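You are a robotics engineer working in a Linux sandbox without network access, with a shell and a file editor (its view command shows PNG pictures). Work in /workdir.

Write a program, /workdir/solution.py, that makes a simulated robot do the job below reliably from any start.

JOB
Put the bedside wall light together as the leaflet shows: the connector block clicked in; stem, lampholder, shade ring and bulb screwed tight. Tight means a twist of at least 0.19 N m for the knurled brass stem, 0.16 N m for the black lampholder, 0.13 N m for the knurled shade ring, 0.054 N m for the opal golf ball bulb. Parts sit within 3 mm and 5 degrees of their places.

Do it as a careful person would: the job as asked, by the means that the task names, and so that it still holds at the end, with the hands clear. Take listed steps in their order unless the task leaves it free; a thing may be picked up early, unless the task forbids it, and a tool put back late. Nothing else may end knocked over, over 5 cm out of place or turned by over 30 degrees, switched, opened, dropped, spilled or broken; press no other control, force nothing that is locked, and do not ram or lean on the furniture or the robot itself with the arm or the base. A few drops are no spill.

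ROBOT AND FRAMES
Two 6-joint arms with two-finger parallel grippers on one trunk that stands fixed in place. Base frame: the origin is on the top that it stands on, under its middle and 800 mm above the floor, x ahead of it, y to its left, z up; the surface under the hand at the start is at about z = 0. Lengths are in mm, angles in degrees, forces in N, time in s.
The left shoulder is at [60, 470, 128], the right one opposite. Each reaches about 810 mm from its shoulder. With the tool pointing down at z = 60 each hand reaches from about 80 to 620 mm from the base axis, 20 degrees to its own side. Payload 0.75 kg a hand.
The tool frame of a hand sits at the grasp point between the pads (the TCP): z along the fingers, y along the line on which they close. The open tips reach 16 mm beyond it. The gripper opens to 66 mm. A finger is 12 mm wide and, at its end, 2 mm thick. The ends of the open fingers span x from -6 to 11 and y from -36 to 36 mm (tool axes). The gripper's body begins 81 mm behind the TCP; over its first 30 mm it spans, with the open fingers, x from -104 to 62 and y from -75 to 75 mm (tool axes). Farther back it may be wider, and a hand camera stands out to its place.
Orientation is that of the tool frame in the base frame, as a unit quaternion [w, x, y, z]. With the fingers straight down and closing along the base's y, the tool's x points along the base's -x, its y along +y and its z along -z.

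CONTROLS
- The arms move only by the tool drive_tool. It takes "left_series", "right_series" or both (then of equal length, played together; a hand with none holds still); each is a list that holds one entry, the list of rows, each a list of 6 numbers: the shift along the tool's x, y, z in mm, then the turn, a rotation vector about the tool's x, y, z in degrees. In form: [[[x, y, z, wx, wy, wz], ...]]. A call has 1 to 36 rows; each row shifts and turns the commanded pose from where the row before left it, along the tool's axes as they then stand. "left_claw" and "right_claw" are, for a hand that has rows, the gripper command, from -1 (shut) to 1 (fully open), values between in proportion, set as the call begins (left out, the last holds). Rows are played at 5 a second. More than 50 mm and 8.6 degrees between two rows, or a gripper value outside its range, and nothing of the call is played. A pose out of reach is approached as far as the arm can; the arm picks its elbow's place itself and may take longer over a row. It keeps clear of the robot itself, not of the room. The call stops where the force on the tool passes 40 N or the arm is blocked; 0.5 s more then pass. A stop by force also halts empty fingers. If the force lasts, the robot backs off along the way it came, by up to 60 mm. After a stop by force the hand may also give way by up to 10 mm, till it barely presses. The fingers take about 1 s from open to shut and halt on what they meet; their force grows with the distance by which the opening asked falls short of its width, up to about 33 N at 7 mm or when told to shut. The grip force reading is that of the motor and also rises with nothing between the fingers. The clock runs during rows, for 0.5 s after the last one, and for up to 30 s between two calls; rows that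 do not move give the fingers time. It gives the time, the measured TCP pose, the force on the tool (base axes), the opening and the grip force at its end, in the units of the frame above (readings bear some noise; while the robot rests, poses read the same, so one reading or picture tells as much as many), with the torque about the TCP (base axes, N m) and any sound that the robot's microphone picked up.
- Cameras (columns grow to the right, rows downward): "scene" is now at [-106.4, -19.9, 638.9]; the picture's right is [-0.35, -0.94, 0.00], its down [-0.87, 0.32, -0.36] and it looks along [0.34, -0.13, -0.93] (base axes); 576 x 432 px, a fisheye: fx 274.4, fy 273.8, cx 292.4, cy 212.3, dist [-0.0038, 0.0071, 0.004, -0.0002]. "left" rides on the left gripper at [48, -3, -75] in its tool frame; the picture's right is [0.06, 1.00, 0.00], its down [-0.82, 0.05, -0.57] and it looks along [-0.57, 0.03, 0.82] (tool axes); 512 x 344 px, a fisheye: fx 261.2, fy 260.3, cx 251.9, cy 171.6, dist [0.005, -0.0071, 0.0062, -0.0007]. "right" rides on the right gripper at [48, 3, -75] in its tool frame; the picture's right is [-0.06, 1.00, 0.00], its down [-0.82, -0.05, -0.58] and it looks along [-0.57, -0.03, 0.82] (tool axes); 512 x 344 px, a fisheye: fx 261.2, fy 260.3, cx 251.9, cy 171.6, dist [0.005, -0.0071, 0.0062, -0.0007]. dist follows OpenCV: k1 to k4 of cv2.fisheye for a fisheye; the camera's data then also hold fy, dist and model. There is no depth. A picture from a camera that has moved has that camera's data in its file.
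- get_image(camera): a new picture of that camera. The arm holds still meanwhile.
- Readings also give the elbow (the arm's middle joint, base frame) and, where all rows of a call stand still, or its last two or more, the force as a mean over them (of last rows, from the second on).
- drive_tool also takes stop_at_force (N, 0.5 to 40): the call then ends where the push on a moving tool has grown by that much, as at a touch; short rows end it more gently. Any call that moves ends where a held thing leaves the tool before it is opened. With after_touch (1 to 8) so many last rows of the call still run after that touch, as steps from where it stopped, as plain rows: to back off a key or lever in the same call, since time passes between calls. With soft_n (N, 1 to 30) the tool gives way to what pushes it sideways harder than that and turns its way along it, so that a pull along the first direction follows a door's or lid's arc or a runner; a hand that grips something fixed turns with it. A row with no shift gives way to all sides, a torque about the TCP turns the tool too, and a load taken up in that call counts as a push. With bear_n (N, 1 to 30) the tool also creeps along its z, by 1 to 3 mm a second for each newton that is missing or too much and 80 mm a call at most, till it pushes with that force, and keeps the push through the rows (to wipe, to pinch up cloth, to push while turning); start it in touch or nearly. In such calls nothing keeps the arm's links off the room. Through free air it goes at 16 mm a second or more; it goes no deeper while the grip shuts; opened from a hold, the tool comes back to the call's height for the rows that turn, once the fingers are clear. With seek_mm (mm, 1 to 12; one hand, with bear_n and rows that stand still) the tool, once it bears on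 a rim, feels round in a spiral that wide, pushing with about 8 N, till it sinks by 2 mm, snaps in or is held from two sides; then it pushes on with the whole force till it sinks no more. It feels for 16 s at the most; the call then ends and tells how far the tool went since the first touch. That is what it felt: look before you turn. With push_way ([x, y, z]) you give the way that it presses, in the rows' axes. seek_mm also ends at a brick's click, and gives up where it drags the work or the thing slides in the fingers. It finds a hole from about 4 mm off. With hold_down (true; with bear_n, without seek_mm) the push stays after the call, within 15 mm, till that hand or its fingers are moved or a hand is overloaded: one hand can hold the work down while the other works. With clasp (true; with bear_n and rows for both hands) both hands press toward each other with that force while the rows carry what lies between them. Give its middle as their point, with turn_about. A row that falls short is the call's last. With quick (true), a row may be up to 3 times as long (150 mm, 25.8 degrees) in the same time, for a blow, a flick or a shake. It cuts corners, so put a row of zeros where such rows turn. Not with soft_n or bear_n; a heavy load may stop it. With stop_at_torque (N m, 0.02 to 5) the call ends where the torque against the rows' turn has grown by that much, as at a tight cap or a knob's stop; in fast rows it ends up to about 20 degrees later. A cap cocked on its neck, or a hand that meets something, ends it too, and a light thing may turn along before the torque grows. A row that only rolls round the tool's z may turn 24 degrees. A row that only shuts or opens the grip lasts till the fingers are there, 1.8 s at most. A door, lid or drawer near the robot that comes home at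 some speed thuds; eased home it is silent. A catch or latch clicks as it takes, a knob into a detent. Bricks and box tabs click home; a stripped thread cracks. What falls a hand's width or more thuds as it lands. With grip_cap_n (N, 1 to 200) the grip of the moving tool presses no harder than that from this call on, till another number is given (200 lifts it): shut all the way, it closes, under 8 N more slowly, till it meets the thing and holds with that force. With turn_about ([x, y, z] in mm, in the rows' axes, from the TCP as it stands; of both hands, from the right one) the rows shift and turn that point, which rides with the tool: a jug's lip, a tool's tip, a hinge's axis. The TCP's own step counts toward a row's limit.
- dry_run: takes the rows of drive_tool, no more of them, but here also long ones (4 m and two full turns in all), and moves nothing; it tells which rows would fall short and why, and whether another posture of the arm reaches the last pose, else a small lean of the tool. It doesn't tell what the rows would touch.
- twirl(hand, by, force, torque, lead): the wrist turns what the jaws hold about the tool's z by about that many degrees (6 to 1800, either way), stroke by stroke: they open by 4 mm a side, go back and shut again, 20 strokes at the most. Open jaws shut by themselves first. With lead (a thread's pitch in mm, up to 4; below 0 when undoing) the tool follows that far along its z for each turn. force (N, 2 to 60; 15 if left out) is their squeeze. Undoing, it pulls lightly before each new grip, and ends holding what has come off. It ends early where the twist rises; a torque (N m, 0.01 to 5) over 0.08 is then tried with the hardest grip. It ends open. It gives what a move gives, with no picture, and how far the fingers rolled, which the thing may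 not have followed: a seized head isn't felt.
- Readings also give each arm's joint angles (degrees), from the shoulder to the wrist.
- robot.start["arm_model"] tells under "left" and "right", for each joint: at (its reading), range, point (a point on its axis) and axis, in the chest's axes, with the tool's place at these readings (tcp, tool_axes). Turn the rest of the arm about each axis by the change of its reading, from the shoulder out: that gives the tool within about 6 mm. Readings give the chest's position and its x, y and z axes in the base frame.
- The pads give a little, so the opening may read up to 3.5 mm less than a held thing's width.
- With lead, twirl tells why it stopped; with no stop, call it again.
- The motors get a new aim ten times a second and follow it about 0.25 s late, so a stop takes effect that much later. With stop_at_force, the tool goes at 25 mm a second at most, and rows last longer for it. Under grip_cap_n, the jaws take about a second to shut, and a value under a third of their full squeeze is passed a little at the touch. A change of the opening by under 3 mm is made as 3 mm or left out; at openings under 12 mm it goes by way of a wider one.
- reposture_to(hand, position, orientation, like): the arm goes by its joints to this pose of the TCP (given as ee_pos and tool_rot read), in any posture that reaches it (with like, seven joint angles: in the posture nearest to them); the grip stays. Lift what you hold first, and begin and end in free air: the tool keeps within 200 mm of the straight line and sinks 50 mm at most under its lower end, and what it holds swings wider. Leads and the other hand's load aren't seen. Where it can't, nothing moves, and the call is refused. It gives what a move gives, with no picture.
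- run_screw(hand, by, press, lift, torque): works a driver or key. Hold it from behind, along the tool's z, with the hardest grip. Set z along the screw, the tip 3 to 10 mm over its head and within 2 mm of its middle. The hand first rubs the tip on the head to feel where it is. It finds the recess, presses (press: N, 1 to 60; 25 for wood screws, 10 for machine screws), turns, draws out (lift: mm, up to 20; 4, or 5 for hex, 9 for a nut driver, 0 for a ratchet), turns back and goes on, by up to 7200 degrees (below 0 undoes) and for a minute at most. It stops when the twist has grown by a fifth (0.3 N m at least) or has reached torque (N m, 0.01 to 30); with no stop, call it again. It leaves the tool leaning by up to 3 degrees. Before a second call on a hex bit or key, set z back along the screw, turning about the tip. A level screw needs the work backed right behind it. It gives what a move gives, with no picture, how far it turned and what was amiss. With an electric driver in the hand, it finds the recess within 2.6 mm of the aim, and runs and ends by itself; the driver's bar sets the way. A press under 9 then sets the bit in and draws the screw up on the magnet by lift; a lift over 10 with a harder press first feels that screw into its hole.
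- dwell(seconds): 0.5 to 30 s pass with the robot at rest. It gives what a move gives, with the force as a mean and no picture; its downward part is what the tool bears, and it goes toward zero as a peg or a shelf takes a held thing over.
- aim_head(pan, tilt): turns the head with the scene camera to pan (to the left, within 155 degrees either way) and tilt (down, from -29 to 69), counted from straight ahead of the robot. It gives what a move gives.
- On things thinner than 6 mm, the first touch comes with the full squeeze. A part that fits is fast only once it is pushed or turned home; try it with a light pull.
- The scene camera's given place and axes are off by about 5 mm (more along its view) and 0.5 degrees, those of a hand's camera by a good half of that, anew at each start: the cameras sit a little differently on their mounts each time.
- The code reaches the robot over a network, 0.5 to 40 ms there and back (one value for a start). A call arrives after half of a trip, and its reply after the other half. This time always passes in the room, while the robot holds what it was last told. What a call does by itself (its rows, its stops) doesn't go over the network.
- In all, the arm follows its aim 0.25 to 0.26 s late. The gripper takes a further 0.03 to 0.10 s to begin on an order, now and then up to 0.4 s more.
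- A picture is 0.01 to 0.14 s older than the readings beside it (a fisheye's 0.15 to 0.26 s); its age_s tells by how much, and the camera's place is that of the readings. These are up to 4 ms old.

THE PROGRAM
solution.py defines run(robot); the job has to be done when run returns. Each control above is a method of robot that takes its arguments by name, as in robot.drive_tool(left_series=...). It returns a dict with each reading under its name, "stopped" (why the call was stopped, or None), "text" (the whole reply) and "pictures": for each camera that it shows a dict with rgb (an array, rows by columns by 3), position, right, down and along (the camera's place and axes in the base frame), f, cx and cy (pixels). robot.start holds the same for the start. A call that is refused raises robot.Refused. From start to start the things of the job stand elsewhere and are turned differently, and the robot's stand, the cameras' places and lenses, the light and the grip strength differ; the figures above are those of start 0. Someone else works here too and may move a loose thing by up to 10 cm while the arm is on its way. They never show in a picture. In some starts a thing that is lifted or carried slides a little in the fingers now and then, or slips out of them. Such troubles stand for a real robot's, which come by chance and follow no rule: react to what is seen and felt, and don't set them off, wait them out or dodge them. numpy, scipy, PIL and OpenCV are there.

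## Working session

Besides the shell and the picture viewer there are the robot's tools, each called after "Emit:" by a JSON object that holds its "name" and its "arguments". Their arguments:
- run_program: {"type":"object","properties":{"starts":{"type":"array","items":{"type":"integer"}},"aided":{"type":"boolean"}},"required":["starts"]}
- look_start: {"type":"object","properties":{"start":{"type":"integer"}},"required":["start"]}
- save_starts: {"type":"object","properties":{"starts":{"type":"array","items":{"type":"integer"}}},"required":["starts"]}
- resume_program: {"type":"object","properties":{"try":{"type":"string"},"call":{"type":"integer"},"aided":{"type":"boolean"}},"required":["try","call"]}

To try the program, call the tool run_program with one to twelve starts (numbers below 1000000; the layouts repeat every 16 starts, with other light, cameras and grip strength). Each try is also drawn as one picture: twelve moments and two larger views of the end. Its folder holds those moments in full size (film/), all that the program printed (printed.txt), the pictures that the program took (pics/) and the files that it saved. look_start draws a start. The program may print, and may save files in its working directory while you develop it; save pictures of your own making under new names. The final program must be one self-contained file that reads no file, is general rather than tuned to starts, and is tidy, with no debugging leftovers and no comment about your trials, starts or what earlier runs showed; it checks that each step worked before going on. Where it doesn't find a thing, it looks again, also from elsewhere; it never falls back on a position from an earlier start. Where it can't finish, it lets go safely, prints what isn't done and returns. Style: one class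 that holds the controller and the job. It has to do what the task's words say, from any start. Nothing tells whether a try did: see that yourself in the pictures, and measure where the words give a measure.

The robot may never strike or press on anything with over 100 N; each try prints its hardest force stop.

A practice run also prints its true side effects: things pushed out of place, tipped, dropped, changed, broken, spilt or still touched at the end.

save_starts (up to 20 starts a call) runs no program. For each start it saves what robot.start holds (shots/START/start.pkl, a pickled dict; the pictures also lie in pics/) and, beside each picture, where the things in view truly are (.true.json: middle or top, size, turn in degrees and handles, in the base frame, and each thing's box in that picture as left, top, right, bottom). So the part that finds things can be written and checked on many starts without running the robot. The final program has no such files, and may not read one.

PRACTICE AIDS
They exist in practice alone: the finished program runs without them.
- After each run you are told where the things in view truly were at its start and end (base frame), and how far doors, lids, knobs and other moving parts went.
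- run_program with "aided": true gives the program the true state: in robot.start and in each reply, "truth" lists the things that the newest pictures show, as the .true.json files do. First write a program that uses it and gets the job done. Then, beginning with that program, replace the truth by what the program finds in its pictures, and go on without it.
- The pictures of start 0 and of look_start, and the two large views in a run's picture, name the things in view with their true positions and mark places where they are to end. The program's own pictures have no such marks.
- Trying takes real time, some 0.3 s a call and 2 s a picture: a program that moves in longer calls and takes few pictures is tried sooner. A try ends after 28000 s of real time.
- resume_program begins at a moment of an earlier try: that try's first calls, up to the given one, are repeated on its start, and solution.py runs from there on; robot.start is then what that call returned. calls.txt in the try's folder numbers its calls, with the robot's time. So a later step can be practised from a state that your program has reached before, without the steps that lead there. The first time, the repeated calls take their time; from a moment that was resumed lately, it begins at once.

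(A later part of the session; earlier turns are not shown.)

View /tmp/a.png

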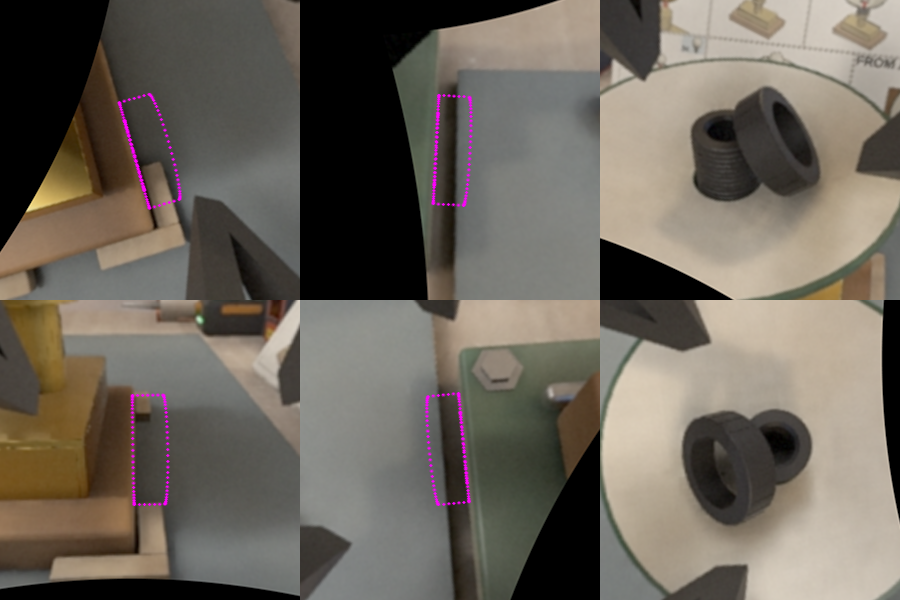

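```bash
cd /workdir && wc -l src/*.py && cat src/d_shapes.py && cat src/n_look.py
```

```text
    85 src/a_geom.py
   284 src/b_vision.py
   197 src/c_arm.py
   161 src/d_shapes.py
    96 src/e_room.py
    65 src/f_sight.py
   196 src/g_search.py
   161 src/m_motion.py
   247 src/n_look.py
   205 src/o_handle.py
   264 src/p_job.py
     4 src/z_run.py
  1965 total


# ------------------------------------------------------------------- bench

# The bench's frame has its origin on the table under the middle of the pattress.
MAT_TOP, PLATE_TOP, NIPPLE_TOP, COVER_TOP = 12., 32.1, 67.5, 56.
BOARD = box((-140, -360, 0), (140, 360, MAT_TOP), MAT, step=10)
PATTRESS = box((-45.3, -80.35, MAT_TOP), (45.3, 80.35, 30.5), OAK, fillet=3.5)
PLATE = box((-23.65, -54.95, 31.6), (23.65, 54.95, PLATE_TOP), STEEL, step=3)
NIPPLE = lathed([(0, 32), (4.3, 32), (4.3, 51), (4.75, 51.5), (4.75, NIPPLE_TOP), (0, NIPPLE_TOP)], BRASS, step=2)
BENCH = [BOARD, PATTRESS, PLATE, NIPPLE]

# The cover in its place, and what stands out of the shade: the lampholder's barrel, later with the ring on it.
HOOD = box((-28, -59.8, COVER_TOP - 26), (28, 59.8, COVER_TOP), BRASS)
CROWN = [(13.6, 148), (12.6, 149), (0, 149)]
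BARREL = lathed([(0, 122), (13.6, 122)] + CROWN, DARK, step=1.5, rims={1: (NONE, NONE)})
COLLAR = lathed([(0, 123.3), (21.65, 123.3), (21.65, 135.1), (13.6, 135.1)] + CROWN, DARK, step=1.5)
CLIPS = (20.5, 47.9)
DOWN = np.diag([-1., 1., -1.])

# The corner blocks round the pattress, and the wooden stand for the bulb.
FIXTURES = [box((x, y, MAT_TOP), (x + 37, y + 37, 23)) for x in (-56, 19) for y in (-91, 54)]
FIXTURES += [box((60 - x, -325 - y, MAT_TOP), (60 + x, -325 + y, 28.5)) for x, y in ((14, 9), (9, 14))]


# ------------------------------------------------------------------- parts

# A colour has the look of its outline, and limits: sums that it keeps positive, with weights
# for the brightness, the redness and the yellowness beyond the mat's, and a constant.
BRASSY = Record(look=BRASS, limits=[(0, -9, 10, -1.2), (0, 15, 0, -.6)])
INKY = Record(look=BLACK, limits=[(-5, 0, 0, -2), (0, 0, -10, 2), (0, 16, 0, .8)])
MILKY = Record(look=WHITE, limits=[(8, -22, 0, -.7), (6, 0, 0, -.6), (0, 40, 0, -1)])
RUDDY = Record(look=ORANGE, limits=[(4, 16, -4.8, -4.1)])


def pinches(width, heights, tilts, spin=0., point=(2, 0, 10), cost=0.):
    """Holds across a part's middle: from above at tilt 0, else tilted about the line of the jaws.

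    The point of the tool's frame comes to lie on the part's axis at each of the heights.
    """
    return [Record(tool=shift(z=height) @ turn(z=spin) @ turn(y=tilt) @ pose(R=DOWN) @ inv(pose(point)),
                   width=width, slant=0, cost=cost + abs(tilt) / 15 + rank + (tilt < 0))
            for rank, height in enumerate(heights) for tilt in sorted({t * way for t in tilts for way in (-1, 1)})]


def endwise(length):
    """Holds on the two ends of a round part."""
    return [Record(tool=shift(z=length / 2) @ turn(x=side) @ shift(-2, 0, -10), width=length, slant=0, cost=10)
            for side in (-90, 90)]


def make_part(name, colour, solids, seat, entry, holds, rests, odd=(), thread=None, spare=(), spins=24, squeeze=200,
              bite=3, above=None, watched=0, ball=0, perches=(), landmarks=(HOOD,)):
    """A part's own frame has its origin in the middle of its foot, and z upward when it is fitted.

    From above, it comes straight down to its seat. It first meets the lamp at entry, and has
    gone in once it sinks by its bite. Its holds serve to fit it, and the spare ones only to
    move it about. It mostly lies in its rests, seldom in the odd ones, and in its perches if
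    it falls into the shade. Where it shows badly to the hand that holds it, it is watched at
    this angle from the vertical. Where most of it is a ball, ball is the height of that ball's
    middle. Its landmarks show where the lamp is once it has been fitted.
    """
    skin = np.vstack([solid.skin(max(1.1, solids[0].radius / 32)) for solid in solids])
    coarse = np.vstack([solid.skin(11) for solid in solids])
    middle = UP * skin[:, 2].max() / 2
    return Record(name=name, colour=colour, solids=solids, seat=seat, entry=entry, holds=holds, rests=rests,
                  odd=list(odd), thread=thread, spare=list(spare), squeeze=squeeze, bite=bite, watched=watched,
                  ball=ball, above=above or entry + 14, landmarks=[PATTRESS, *landmarks], round=spins > 2,
                  perches=[turn(z=bearing) @ T for bearing in range(0, 360, 15) for T in perches],
                  spins=[turn(z=360 * i / spins) for i in range(spins)], skin=skin, middle=middle,
                  radius=np.linalg.norm(skin - middle, axis=1).max(), balls=np.c_[coarse, np.zeros(len(coarse))],
                  pose=None, leads=[], failures=[], taker=None, secured=False, fitted=False)


def make_thread(pitch, tight, width, height, squeeze, depth=10):
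    """A thread, the twists at which it is snug and tight, and the light hold along its axis that turns it."""
    return Record(pitch=pitch, snug=min(.05, .55 * tight), tight=tight, squeeze=squeeze,
                  hold=pinches(width, [height], [0], point=(0, 0, depth))[0])


def make_parts():
    """The parts in the leaflet's order."""
    level, steep, over = (0, 15, 30, 45, 60), (15, 30, 40, 50, 60, 70), (90, 105, 120, 135, 150, 165, 180)
    any_tilt, arc = (15, 30, 45, 55, 65, 75, 85), np.radians(np.arange(-15, 90, 15))
    globe = [(0, 19), (7.2, 19), (11, 24), (13.6, 30), (15.9, 36), (19.2, 42),
             *zip(22.6 * np.cos(arc), 54 + 22.6 * np.sin(arc)), (0, 76.6)]
    rim = [Record(tool=shift(61, 0, 20.5) @ turn(y=tilt) @ turn(z=side) @ pose(R=DOWN) @ shift(-3, 0, -14),
                  width=3, slant=.83, cost=(60 - tilt) / 2) for tilt in (58, 55, 52) for side in (-90, 90)]
    stem, holder = make_thread(1.5, .19, 24.5, 24, 14), make_thread(1.5, .16, 27, 36, 10)
    ring, bulb = make_thread(2.2, .13, 43, 14, 7), make_thread(2.6, .054, 45, 54, 5, depth=4)
    levers = [box((x - 2.2, -7.1, 13.4), (x + 2.2, 7.1, 14.1), LEVER, step=2.5) for x in (-7, 0, 7)]
    return [
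        make_part('connector block', RUDDY, [box((-12, -9, 0), (12, 9, 13.7), ORANGE, step=2)] + levers,
                  shift(0, np.mean(CLIPS), PLATE_TOP) @ turn(z=90), 5, pinches(18, (10.5, 12), level[:3]),
                  [(0, 0)], [(90, 0), (0, 90), (180, 0)], spins=2, bite=1.5, landmarks=BENCH[2:],
                  spare=pinches(18, (10,), (45, 60)) + pinches(24, (11,), level, 90)
                  + pinches(18, (7,), (45, 60) + over, point=(2, 0, 15.5), cost=2)
                  + pinches(24, (7,), (45, 60) + over, 90, point=(2, 0, 15.5), cost=2)),
        make_part('brass cover', BRASSY,
                  [box((-59.8, -28, 0), (59.8, 28, 26), BRASS),
                   lathed([(0, 25), (5.2, 25), (5.2, 26), (0, 26)], step=2, rims={2: (HOLE, HOLE)})],
                  shift(z=COVER_TOP - 26) @ turn(z=90), 12.5, pinches(56, (16,), level), [(0, 0)], spins=2,
                  above=51, spare=pinches(56, (20, 25), level[:3], cost=2)),
        make_part('stem', BRASSY,
                  [lathed([(0, 0), (12.1, 0), (12.1, 39.5), (4.15, 39.5), (4.15, 55), (0, 55)], BRASS, step=2,
                          rims={2: (BRASS, CREASE), 4: (BRASS, CREASE)})],
                  shift(z=COVER_TOP), 11.5, [stem.hold], [(0, 0), (0, 90)], [], stem,
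                  pinches(24.5, (24,), steep) + pinches(24.5, (20, 30, 10), over[:2], cost=2) + endwise(55), bite=2),
        make_part('cup', BRASSY,
                  [lathed([(5.8, .5), (21.7, .5), (21.7, 16), (18.9, 16), (18.9, 3), (5.8, 3)], BRASS, step=2,
                          rims={3: (CREASE, CREASE)})],
                  shift(z=96), 15, pinches(44, (10.5, 12.5), level), [(0, 0)], [(0, 90), (0, 180)],
                  spare=pinches(44, (6,), over) + endwise(16)),
        make_part('lampholder', INKY,
                  [lathed([(0, 0), (14.7, 0), (14.7, 17.9), (19.9, 17.9), (19.9, 21.2), (14, 21.2), (14, 49.4),
                           (13.2, 50.2), (0, 50.2)], BLACK, step=2)],
                  shift(z=99), 12, [holder.hold], [(0, 0), (0, 102)], [(0, 75), (0, 180)], holder,
                  pinches(27, (34, 38), steep) + pinches(39, (19.5,), (50, 60, 70) + over, cost=4) + endwise(50),
                  bite=2),
        make_part('shade', MILKY,
                  [lathed([(15.4, 0), (24, 0), (70, 21.8), (68.2, 22.1), (68.2, 24.2), (24, 1.7), (15.4, 1.7)],
                          rims={3: (NONE, WHITE), 4: (WHITE, NONE), 6: (WHITE, DARK)})],
                  shift(z=120), 29, rim, [(0, 0)], bite=6, watched=35, landmarks=[HOOD, BARREL]),
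        make_part('shade ring', INKY,
                  [lathed([(14.4, 1), (21.6, 1), (21.6, 12.9), (14.4, 12.9)], BLACK, step=2,
                          rims={3: (BLACK, CREASE)})],
                  shift(z=122.2), 27, [ring.hold], [(0, 0), (0, 30)], [(0, 90)], ring,
                  pinches(43, (10, 12), level) + endwise(13), perches=[shift(36, 0, 129) @ turn(y=-24)],
                  landmarks=[HOOD, COLLAR]),
        make_part('bulb', MILKY,
                  [lathed(globe, OPAL, step=2),
                   lathed([(0, 0), (3.3, 0), (6.3, 3), (6.3, 19), (0, 19)], METAL, step=2)],
                  shift(z=132), 17, [bulb.hold] + pinches(45, (54,), any_tilt, point=(2, 0, 5))
                  + pinches(45, (54,), any_tilt, point=(3, 0, 10), cost=4), [(0, 73), (0, 60), (0, 92)], [(0, 0)], bulb,
                  pinches(45, (54,), over[:2], point=(3, 0, 10)), squeeze=15, bite=6, watched=65, ball=54,
                  perches=[shift(36, 0, 153) @ turn(z=yaw) @ turn(y=-90) @ shift(z=-54) for yaw in (-70, 0, 70)])]


def underside(part, T):
    """The height of the part's lowest point."""
    return np.min(part.skin @ T[2, :3]) + T[2, 3]


def resting(part, rest, yaw, x, y, ground):
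    """The part's pose when it lies in one of its rests with its middle over x, y."""
    T = shift(x, y) @ turn(z=yaw) @ turn(*rest) @ shift(*-part.middle)
    return shift(z=ground - underside(part, T)) @ T


def nudged(T, pivot, x):
    """The pose T, shifted and turned about a pivot along the outer frame's axes."""
    return pose(pivot + x[:3], rot(x[3:6])) @ shift(*-pivot) @ T


def squared(part, T):
    """The same pose of a round part, spun so that its y lies level."""
    return T @ turn(z=heading(-T[2, :2])) if part.round and abs(T[2, 2]) < .995 else T


def tilt_of(T):
    return angle_between(T[:3, 2], UP)

    # -------------------------------------------------------------- seeing

    def aim_head(self, pan, tilt):
        self.note(self.robot.aim_head(pan=pan, tilt=tilt))
        self.note(self.robot.dwell(seconds=.5))

    def overview(self):
        """A picture from the head, with the arms out of its way."""
        for arm in self.arms:
            self.park(arm)
        picture = develop(self.robot.get_image(camera='scene')['pictures']['scene'])
        picture.pose = self.arms[0].base @ picture.given
        for arm in self.arms:
            hide_balls(picture, arm_balls(arm, arm.q, hand_balls(66)))
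        if self.scenery:
            view = inv(picture.pose)
            others = [(solids, view @ T) for solids, T in self.bodies()]
            fit = fit_edges([(picture, BENCH[:3], lambda x: view @ twist(x), others)],
                            (6, 6, 6, .5, .5, 1), (4, 3, 2, 2))
            picture.pose = inv(twist(fit.x)) @ picture.pose
        return picture

    def snap(self, arm):
        """A picture from a hand, with the place that it was taken from."""
        picture = develop(self.robot.get_image(camera=arm.hand)['pictures'][arm.hand])
        picture.arm, picture.q = arm, backward(arm, picture.given @ inv(arm.mount))
        hide_fingers(picture, true_mount(arm), arm.opening)
        if arm.held:
            arm.held.pose = true_tool(arm, picture.q) @ arm.grip
        sight_lamp(arm, picture, self.landmarks, self.bodies() + [(FIXTURES, np.eye(4))])
        return picture

    def viewpoint(self, arm, point, distance, yaws=range(-180, 180, 30), tilts=(0, 15, 30, 45), unlike=(),
                  across=False, slope=None):
        """The handiest free posture in which the hand's camera sees the point past the fingers, or None.

        unlike holds the places of earlier views that this one is to differ from; across asks
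        for a low view across the pattress, in which the lamp stands out against the mat; slope
        is the wanted angle between the view and the vertical.
        """
        toward = heading(apply(arm.base, arm.shoulder) - point)
        hand, bodies, choices = hand_balls(66), self.obstacles(arm), []
        for yaw, tilt, lean in product(yaws, tilts, (0, -30, 30)):
            T = turn(z=toward + lean) @ turn(y=tilt) @ turn(z=yaw - toward - lean) @ pose(R=DOWN)
            T[:3, 3] = point - apply(T @ arm.mount, distance * unit((0, -.35, 1)))
            q, eye = motor_angles(arm, T), apply(T, arm.mount[:3, 3])
            if slack(arm, q) > 3:
                alike = sum(max(0, 45 - angle_between(eye - point, place - point)) for place in unlike)
                awkward = tilt / 12 + abs(q[5] - arm.q[5]) / 70 + abs(q[3]) / 40
                sideways = min(.8, abs(eye[0] - point[0]) / (eye[2] - point[2])) if across else -abs(lean) / 30
                steep = 0 if slope is None else abs(angle_between(eye - point, UP) - slope)
                choices.append((awkward + alike / 4 + steep / 3 - 10 * sideways, len(choices), q, eye))
        screens = [body for body in bodies if gap(np.r_[point, 0][None], [body]) > 18 and hasattr(body[0][0], 'edges')]
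        for _, _, q, eye in sorted(choices):
            if self.clearance(arm, [q], bodies, hand) > 15 \
                    and in_sight(point[None] - eye, [(solids, shift(*-eye) @ T) for solids, T in screens])[0]:
                return q
        return None

    def look_at(self, point, distance, arm=None, first=None, **options):
        """A picture of a point from the given arm, or else from the first or the nearest one that can take it."""
        nearest = sorted(self.arms, key=lambda a: (a is not first, np.linalg.norm(apply(a.base, a.shoulder) - point)
                                                   + 120 * a.parked))
        for scale, arm in product((1, 1.25, 1.6), [arm] if arm else nearest):
            q = self.viewpoint(arm, np.array(point, float), scale * distance, **options)
            if q is not None:
                self.travel(arm, q)
                return self.snap(arm)
        return None

    def find_bench(self):
        """Draws the arms in, and finds the pattress on its board with the head's camera."""
        for arm in self.arms:
            demand(self.follow(arm, [np.r_[arm.q[0], arm.home[1:5], arm.q[5]]], 1.3, opening=66), 'an arm is blocked')
        for pan, tilt in ((0, 60), (-25, 55), (25, 55), (0, 45)):
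            self.aim_head(pan, tilt)
            bench = find_pattress(self.overview())
            if bench is not None:
                break
        demand(bench is not None, 'the pattress is nowhere to be seen')
        for arm in self.arms:
            arm.base = inv(bench)
        self.scenery = KEEP_OUT + [(BENCH + FIXTURES, np.eye(4))]

    def learn_arms(self):
        """Looks at the pattress from several sides, which tells how each arm differs from its readings."""
        clips = {-1: [0], 1: [0]}
        for arm in self.arms[::-1]:
            views = [(0, (15, 30, 45)), (-70, (0, 10, 20, 35)), (70, (30, 40)), (140, (10, 25, 40)), (30, (45, 35)),
                     (90, (0, 10, 20, 35)), (-30, (40, 50)), (-110, (20, 35)), (110, (45, 55)), (50, (15, 25))]
            for yaw, tilts in views:
                picture = self.look_at((0, 0, PLATE_TOP), 190, arm, yaws=[-arm.side * yaw], tilts=tilts)
                for side in clips if picture and len(arm.sightings) > 1 else ():
                    clips[side] += clip_contrast(picture, side)
                if len(arm.sightings) >= 6:
                    break
            demand(len(arm.sightings) >= 4, f'the {arm.hand} hand can not make out the pattress')
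        self.block.seat[1, 3] *= max(clips, key=lambda side: np.mean(clips[side]))
        self.landmarks = BENCH[1:]

    def track_lamp(self, arm):
        """Makes sure that the arm has seen the lamp since it was last touched."""
        for count, yaws in enumerate((range(-180, 180, 30), (60, 90, 120), (-60, -90, -120), (-30, 0, 30))):
            if not arm.sighted and self.shade.fitted and count % 2 == 0:
                self.look_at((0, 0, 140), 140, arm, yaws=yaws, slope=25)
            if not arm.sighted:
                self.look_at((0, 55 * arm.side, 32), 170, arm, yaws=yaws, tilts=(15, 30, 45, 60))
            if arm.sighted:
                return
            loosen(arm, 2.5)
        raise RuntimeError('the pattress can not be made out')

    def touched(self):
        for arm in self.arms:
            if arm.sightings:
                loosen(arm, 1.5)

    def ground(self, x, y):
        """The height of what a thing at x, y would lie on."""
        if self.cover.fitted and abs(x) < 28 and abs(y) < 60:
            return COVER_TOP
        return PLATE_TOP if abs(x) < 42 and abs(y) < 77 else MAT_TOP * on_board(x, y)

    def search(self, picture, part, near=None, settled=None):
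        """Where a picture seems to show a part; settled are the parts whose poses are to be trusted."""
        settled = [p for p in (self.parts if settled is None else settled) if p is not part and p.pose is not None]
        known = [NIPPLE.skin(1.5)] + [apply(p.pose, p.skin) for p in settled if p.colour is part.colour]
        others = [(p.solids, p.pose) for p in settled] + [([PATTRESS], np.eye(4))]
        return [fit for fit in search(picture, part, np.vstack(known), others, self.ground, near)
                if gap(move_balls(fit.pose, part.balls), TOOLS) > (-20 if part.ball else -8)]

    def survey(self):
        """Looks where the loose parts lie; one that doesn't show keeps the place where it was last seen."""
        picture, settled = self.overview(), [part for part in self.parts if part.fitted]
        for large in (True, False):
            loose = [part for part in self.parts if not part.fitted and (part.radius > 50) == large]
            finds = [(fit, part) for part in loose for fit in self.search(picture, part, settled=settled)]
            for part in loose:
                part.leads = []
            for fit, part in sorted(finds, key=lambda find: -find[0].score):
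                middle = apply(fit.pose, part.middle)
                if fit.score > .35 and all(np.linalg.norm(middle - apply(p.pose, p.middle)) > 22 for p in settled):
                    part.leads.append(middle)
                    if len(part.leads) == 1 and fit.score > .56:
                        part.pose = fit.pose
                        settled.append(part)

    def screens(self, part):
        return self.bodies(part) + [([PATTRESS], np.eye(4))]

    def fit_part(self, part, pictures, T, spread, reaches=(5, 3, 2, 2)):
        return fit_part(part, pictures, T, spread, self.screens(part), reaches)

    def guesses(self, picture, part, near):
        """Poses near a point in which the picture seems to show the part, the one last known among them."""
        guesses = [fit.pose for fit in self.search(picture, part, near)[:2] if fit.score > .45]
        if part.pose is not None and np.linalg.norm(apply(part.pose, part.middle) - near) < 20:
            fit = max((self.fit_part(part, [picture], part.pose, LOOSELY, reaches)
                       for reaches in ((5, 3, 2, 2), (12, 8, 5, 3, 2, 2))), key=lambda f: f.merit)
            if fit.share > .5:
                guesses.append(fit.pose)
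        return guesses

    def locate(self, part, near):
        """Looks for a part near a point from two sides, and measures its pose; tells whether it is there."""
        eyes, pictures, blanks = [], [], 0
        for _ in range(5):
            picture = self.look_at(near, 125 + part.radius, unlike=eyes[-2:], first=part.taker)
            guesses = self.guesses(picture, part, near) if picture else []
            blanks += not guesses
            if not picture or blanks == 2:
                break
            eyes.append(picture.pose[:3, 3])
            if not guesses:
                continue
            pictures, near = pictures[-1:] + [picture], apply(guesses[0], part.middle)
            fit = max((self.fit_part(part, pictures, T, LOOSELY) for T in guesses), key=lambda f: f.merit)
            fit = self.steadied(part, pictures, reaimed(part, pictures, fit, self.screens(part), 180))
            if fit.share > .55 and fit.support > 12 * len(pictures):
                part.pose, near = squared(part, fit.pose), apply(fit.pose, part.middle)
                if len(pictures) == 2:
                    self.measure_neighbours(part, pictures)
                    return True
        return False

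    def steadied(self, part, pictures, fit):
        """The fit, or that of the part stood level on a face, where that is about as good."""
        up, middle = fit.pose[2, :3], apply(fit.pose, part.middle)
        face = max([sign * axis for sign in (1, -1) for axis in np.eye(3)[2 * part.round:]], key=up.dot)
        T = nudged(fit.pose, middle, np.r_[0, 0, 0, rot_vector(swing(fit.pose[:3, :3] @ face, UP))])
        drop = underside(part, T) - self.ground(*middle[:2])
        if angle_between(up, face) > 15 or abs(drop) > 4:
            return fit
        level = self.fit_part(part, pictures, shift(z=-drop) @ T, (3, 3, .4, .01, .01, 5), (3, 2, 2))
        return level if level.share > fit.share - .05 else fit

    def measure_neighbours(self, part, pictures):
        for other in self.parts:
            if other is not part and not other.fitted and other.pose is not None \
                    and np.linalg.norm(other.pose[:3, 3] - part.pose[:3, 3]) < part.radius + other.radius + 50:
                fit = self.fit_part(other, pictures, other.pose, (4, 4, 2, 3, 3, 8), (6, 4, 3, 2))
                if fit.share > .55 and fit.support > 25:
                    other.pose = fit.pose

    def find(self, part):
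        """Finds a part: where it was left, else where the head sees it, else by going over the bench."""
        if part.leads is None and self.locate(part, apply(part.pose, part.middle)):
            return
        self.survey()
        places = part.leads[:3] + ([] if part.pose is None else [apply(part.pose, part.middle)])
        for i, near in enumerate(places):
            if all(np.linalg.norm(near - earlier) > 40 for earlier in places[:i]) and self.locate(part, near):
                return
        part.pose = None
        if self.inspect(part) or part.pose is not None and self.locate(part, apply(part.pose, part.middle)):
            return
        part.pose = None
        for y, x in product((-470, -320, -160, 0, 160, 310), (70, -90)):
            picture = self.look_at((x, y, 20), 250)
            for fit in self.search(picture, part)[:2] if picture else ():
                if fit.score > .5 and self.locate(part, apply(fit.pose, part.middle)):
                    return
        raise RuntimeError('it is nowhere to be seen')

    def look_on(self, arm):
        """A picture of what one hand holds from the other hand, which stays where it is if it is out already."""
        part, other = arm.held, self.other(arm)
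        picture = self.snap(other) if not other.parked else \
            self.look_at(part.pose[:3, 3], 125 + part.radius, other, tilts=(20, 35, 50, 65), slope=part.watched)
        demand(picture, 'the other hand can not watch it')
        hide_fingers(picture, inv(self.tool(arm)) @ picture.pose, arm.opening, 4)
        return picture

    def measure_held(self, arm, watched=False):
        """Finds how the held part sits in the fingers; the shade, which they show edge-on, only when watched."""
        part = arm.held
        part.pose = self.tool(arm) @ arm.grip
        pictures = ([] if part is self.shade else [self.snap(arm)]) + ([self.look_on(arm)] if watched else [])
        if pictures:
            view = inv(self.tool(arm))
            fit = fit_held(part, [altered(picture, pose=view @ picture.pose) for picture in pictures], arm.grip,
                           [(solids, view @ T) for solids, T in self.bodies(part)])
            demand(fit.share > .25 or fit.count < 12, 'it has slid in the fingers')
            swung = angle_between(fit.pose[:3, 2], arm.grip[:3, 2])
            part.pose, arm.grip = inv(view) @ fit.pose, fit.pose
            demand(swung < 28, 'it has swung round in the fingers')
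```

```bash
cd /workdir && cat src/p_job.py
```

```text
    # ------------------------------------------------------------- fitting

    def on_lamp(self, part):
        """Whether the part is on its post or in its socket, at whatever height."""
        offset = part.pose[:3, 3] - part.seat[:3, 3]
        return np.hypot(*offset[:2]) < 6 and -4 < offset[2] < part.entry + 2 and tilt_of(part.pose) < 25

    def peck(self, arm, part, end, offset):
        """Tries the held part at an offset from its axis; tells whether it went in."""
        mouth = shift(*offset, part.entry) @ end
        self.hover(arm, shift(z=2.5) @ mouth)
        for depth in (min(5, part.bite + 3), part.bite + 4.5):
            self.lower(arm, shift(z=-depth) @ mouth)
            if part.watched:
                self.measure_held(arm, True)
            sunk = mouth[2, 3] - part.pose[2, 3]
            if not 1 < sunk < part.bite:
                break
        self.touched()
        return sunk >= part.bite

    def insert(self, arm, part, end):
        """Lowers the held part over its post or into its socket; where it lands on the rim, tries round about."""
        self.carry(arm, shift(z=part.above) @ end)
        if part.watched:
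            self.measure_held(arm, True)
        for count, offset in enumerate(PECKS):
            if count or part.watched or part is self.cover:
                self.check_hold(arm, self.slide(arm, shift(*offset, part.entry + 6) @ end @ inv(arm.grip), .2))
                self.measure_held(arm, part.watched)
            if self.peck(arm, part, end, offset):
                self.park(self.other(arm))
                return end if part.watched else pose(np.r_[part.pose[:2, 3], end[2, 3]], end[:3, :3])
        raise RuntimeError('it does not go in')

    def press(self, arm):
        """Presses straight down from where the hand is, ever harder; tells whether something clicked."""
        for force in range(10, 45, 4):
            torques = force / 1000 * np.degrees(-self.tool(arm)[2, :3] @ joint_slopes(arm, arm.q)[:3])
            goal = arm.q + torques / STIFFNESS - lag(arm, arm.q, np.clip(torques, -1, 1))
            if not self.send(arm, paced(arm, [arm.command, goal], .2) + [goal]) or self.clicked():
                break
        return self.clicked()

    def clicked(self):
        return any('snap' in sound or 'click' in sound for sound in self.sounds)

    def click_in(self, part):
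        """Presses the block, which lies between its clips, home with the shut fingertips."""
        moves = self.narrow(self.moves(part, part.holds[:1]), part.pose, 0)
        demand(moves, 'no hand can press it')
        arm, tool = moves[0].arm, moves[0].poses[0] @ shift(z=2 * part.middle[2]) @ pose(R=DOWN) @ shift(-4, 0, -16.5)
        self.track_lamp(arm)
        self.travel(arm, motor_angles(arm, shift(z=BACK) @ tool))
        self.spread(arm, 0)
        self.settle(arm, shift(z=5) @ tool)
        self.slide(arm, shift(z=-1) @ tool, .1, free=False)
        part.secured = self.press(arm)
        self.withdraw(arm)
        self.touched()
        demand(part.secured, 'it does not click in')

    def wound_back(self, arm, tool):
        """The tool's pose, turned about the lamp's axis to where a clockwise stroke begins."""
        for _ in range(2):
            tool = turn(z=arm.sense * motor_angles(arm, tool)[5] + STROKE / 2) @ tool
        return tool

    def stroke(self, arm, part, push):
        """Turns the part clockwise in a light grip as far as the wrist goes; tells whether it met its seat."""
        thread, start = part.thread, arm.q[5]
        self.slide(arm, shift(z=-push - thread.pitch / 2) @ self.tool(arm), .2, still=0, free=False)
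        pace = 7 if part.pose[2, 3] - part.seat[2, 3] < thread.pitch + 2 else 15
        free = self.roll(arm, min(STROKE / 2, arm.sense * arm.command[5] + 35 * pace), pace, stop_at_torque=thread.snug)
        part.pose = shift(z=max(part.seat[2, 3], part.pose[2, 3] - thread.pitch * abs(arm.q[5] - start) / 360))
        self.touched()
        demand(self.holding(arm), 'the fingers slid off it')
        return not free

    def tighten(self, arm, part, twist):
        """Turns on slowly in a firm grip; tells whether the twist rose by that much."""
        self.shut(arm, part.squeeze)
        free = self.roll(arm, arm.sense * arm.command[5] + 28, .8, stop_at_torque=twist)
        demand(self.holding(arm), 'the fingers slid off it')
        return not free and 'torque grew' in self.reply['text']

    def regrip(self, arm, part):
        """Opens the hand, turns it back round a part that is on its thread, and takes that anew."""
        hold = part.thread.hold
        self.release(arm, 12)
        demand(self.roll(arm, -STROKE / 2, 23.5, still=3), 'the hand met something')
        fit = self.fit_part(part, [self.snap(arm)], part.pose, (.5, .5, 2.5, 1, 1, .1))
        if fit.share > .45:
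            part.pose = shift(z=max(part.seat[2, 3], (part.pose[2, 3] + fit.pose[2, 3]) / 2))
        self.settle(arm, self.wound_back(arm, part.pose @ hold.tool), .8, 4)
        self.shut(arm, part.thread.squeeze)
        arm.width = hold.width
        demand(self.holding(arm), 'it is no longer on its thread')

    def reach_thread(self, part):
        """Brings an open hand down round a part that stands on its thread; gives that arm."""
        hold = part.thread.hold
        moves = self.narrow(self.moves(part, [hold]), shift(z=part.pose[2, 3]), 0)
        demand(moves, 'no hand can turn it')
        arm = moves[0].arm
        self.track_lamp(arm)
        grasp = apply(part.pose, (0, 0, apply(hold.tool, (0, 0, 5))[2]))
        tool = self.wound_back(arm, shift(z=part.pose[2, 3]) @ hold.tool)
        self.travel(arm, motor_angles(arm, shift(*grasp[:2], BACK) @ tool))
        self.spread(arm, moves[0].opening)
        self.settle(arm, shift(*grasp[:2], 24) @ tool, 1.2)
        demand(self.slide(arm, shift(*grasp[:2]) @ tool, .15), 'the fingers met something')
        self.shut(arm, part.thread.squeeze)
        arm.width = hold.width
        demand(self.holding(arm), 'it is no longer on its thread')
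        self.slide(arm, tool, .1, free=False)
        part.pose = shift(z=part.pose[2, 3])
        return arm

    def screw(self, arm, part):
        """Screws the part that the hand grips down stroke by stroke, till it is tight."""
        thread, arm.held, snug = part.thread, None, False
        twists = [1.15 * thread.tight + .04, 1.1 * thread.tight + .02]
        if np.hypot(*self.tool(arm)[:2, 3]) > 1.8 or tilt_of(self.tool(arm)) < 177.5:
            self.regrip(arm, part)
        for count in range(int(part.entry / thread.pitch) + 8):
            if self.stroke(arm, part, .3 if count else 2):
                self.regrip(arm, part)
                part.secured = self.tighten(arm, part, twists[snug])
                snug = True
            if part.secured:
                break
            self.regrip(arm, part)
        self.release(arm, 12)
        self.withdraw(arm)
        demand(part.secured, 'it does not get tight')

    def install(self, move):
        """Fits the part that the hand holds."""
        arm, part, end = move.arm, move.part, move.end
        turning = part.thread is not None and move.hold is part.thread.hold
        if turning:
            end = self.wound_back(arm, end @ inv(arm.grip)) @ arm.grip
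        self.sounds = []
        end = self.insert(arm, part, end)
        if not turning or part.pose[2, 3] > end[2, 3] + 10:
            self.lower(arm, shift(z=6.5 if turning else 4.5 if part.thread else -1.5) @ end)
        if turning and part.pose[2, 3] < end[2, 3] + 13:
            self.shut(arm, part.thread.squeeze)
            self.screw(arm, part)
        else:
            part.secured = part is self.block and self.press(arm)
            self.release(arm)
            self.withdraw(arm)
        self.touched()

    def inspect(self, part):
        """Measures from two sides how a part sits on the lamp, or lies in the shade; tells whether it is on the lamp."""
        middle, pictures = apply(part.seat, part.middle), []
        for _ in range(4):
            picture = self.look_at(middle, 125 + part.radius, tilts=(20, 35, 50), across=True,
                                   unlike=[picture.pose[:3, 3] for picture in pictures])
            demand(picture, 'its seat can not be seen')
            if not picture.arm.sighted:
                self.track_lamp(picture.arm)
                picture.pose = true_tool(picture.arm, picture.q) @ true_mount(picture.arm)
            pictures.append(picture)
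            if len(pictures) > 1:
                fit = max((self.fit_part(part, pictures[-2:], shift(z=z) @ part.seat, (2, 2, 3, 4, 4, 4))
                           for z in np.linspace(0, part.entry, 4)), key=lambda f: f.merit)
                if not .25 < fit.share < .5:
                    break
        fit = reaimed(part, pictures[-2:], fit, self.screens(part), 45)
        if fit.share <= .4 and part.perches:
            fit = max((self.fit_part(part, pictures[-2:], T, LOOSELY, (9, 5, 3, 2)) for T in part.perches),
                      key=lambda f: f.merit)
            fit = reaimed(part, pictures[-2:], fit, self.screens(part), 70)
        if fit.share > .4:
            part.pose = fit.pose
        return fit.share > .4 and self.on_lamp(part)

    def seated(self, part, leeway):
        miss = apply(part.pose, part.middle) - apply(part.seat, part.middle)
        turned = rot_vector(part.seat[:3, :3].T @ part.pose[:3, :3])
        return np.linalg.norm(miss) < leeway and np.linalg.norm(turned[:2 if part.round else 3]) < 4.5

    def recover(self, move):
        """Gets the hands empty and clear after a setback; what is held goes back where it was taken."""
        for arm in self.arms:
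            if arm.held:
                try:
                    self.check_hold(arm, self.slide(arm, shift(z=arm.held.above) @ self.tool(arm), .2))
                    self.put_back(move)
                except (RuntimeError, self.robot.Refused):
                    arm.held = None
            close = arm.opening < 64 or self.clearance(arm, [arm.q], self.bodies(), hand_balls(66)) < 12
            if close and not arm.parked:
                arm.width = max(arm.opening, 10)
                self.release(arm)
                self.withdraw(arm)

    def whereabouts(self, part, handled):
        """Measures where a part is; the arms keep clear of its seat while one that was handled is missing."""
        if part.pose is None or not self.on_lamp(part) or not self.inspect(part):
            part.secured = False
            self.phantoms = [(part.solids, shift(z=z) @ part.seat) for z in (0, part.entry) if handled]
            self.find(part)
        self.phantoms = []

    def fit(self, part):
        """Gets one part onto the lamp, trying anew after setbacks."""
        setbacks, retightened, move = 0, 0, None
        for _ in range(24):
            try:
                self.whereabouts(part, move is not None)
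                loose = not part.secured and (part.thread or part is self.block)
                if self.seated(part, 2.7 + min(retightened, 2)) and not loose:
                    part.fitted, part.pose, self.landmarks = True, part.seat, part.landmarks
                    return
                retightened, part.secured = retightened + part.secured, False
                if part.thread and self.on_lamp(part):
                    demand(retightened < 4, 'it is tight, but not on its seat')
                    self.screw(self.reach_thread(part), part)
                    continue
                if part is self.block and self.seated(part, 2.7):
                    self.click_in(part)
                    continue
                move = self.choose_move(part)
                for arm in (self.other(move.arm), move.arm)[not part.watched:] if move.final else ():
                    self.track_lamp(arm)
                self.pick(move)
                if move.final:
                    self.install(move)
                else:
                    self.put_down(move.arm, move.end)
                    move.part.failures = []
            except (RuntimeError, self.robot.Refused) as trouble:
                setbacks += 1
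                print(f'{part.name}: {trouble}')
                if move:
                    move.part.failures.append(move)
                self.recover(move)
                if setbacks == 8:
                    break
        raise RuntimeError(f'the {part.name} could not be fitted')

    def work(self):
        try:
            self.find_bench()
            self.survey()
            self.learn_arms()
            for part in self.parts:
                self.fit(part)
                print(f'{part.name}: fitted')
        except (RuntimeError, self.robot.Refused) as trouble:
            print(f'Stopped: {trouble}.')
        for arm in self.arms:
            try:
                self.park(arm)
            except (RuntimeError, self.robot.Refused) as trouble:
                print(f'The {arm.hand} arm is not parked: {trouble}.')
        undone = [part.name for part in self.parts if not part.fitted]
        print('Not done: ' + ', '.join(undone) + '.' if undone else 'The wall light is put together.')
```

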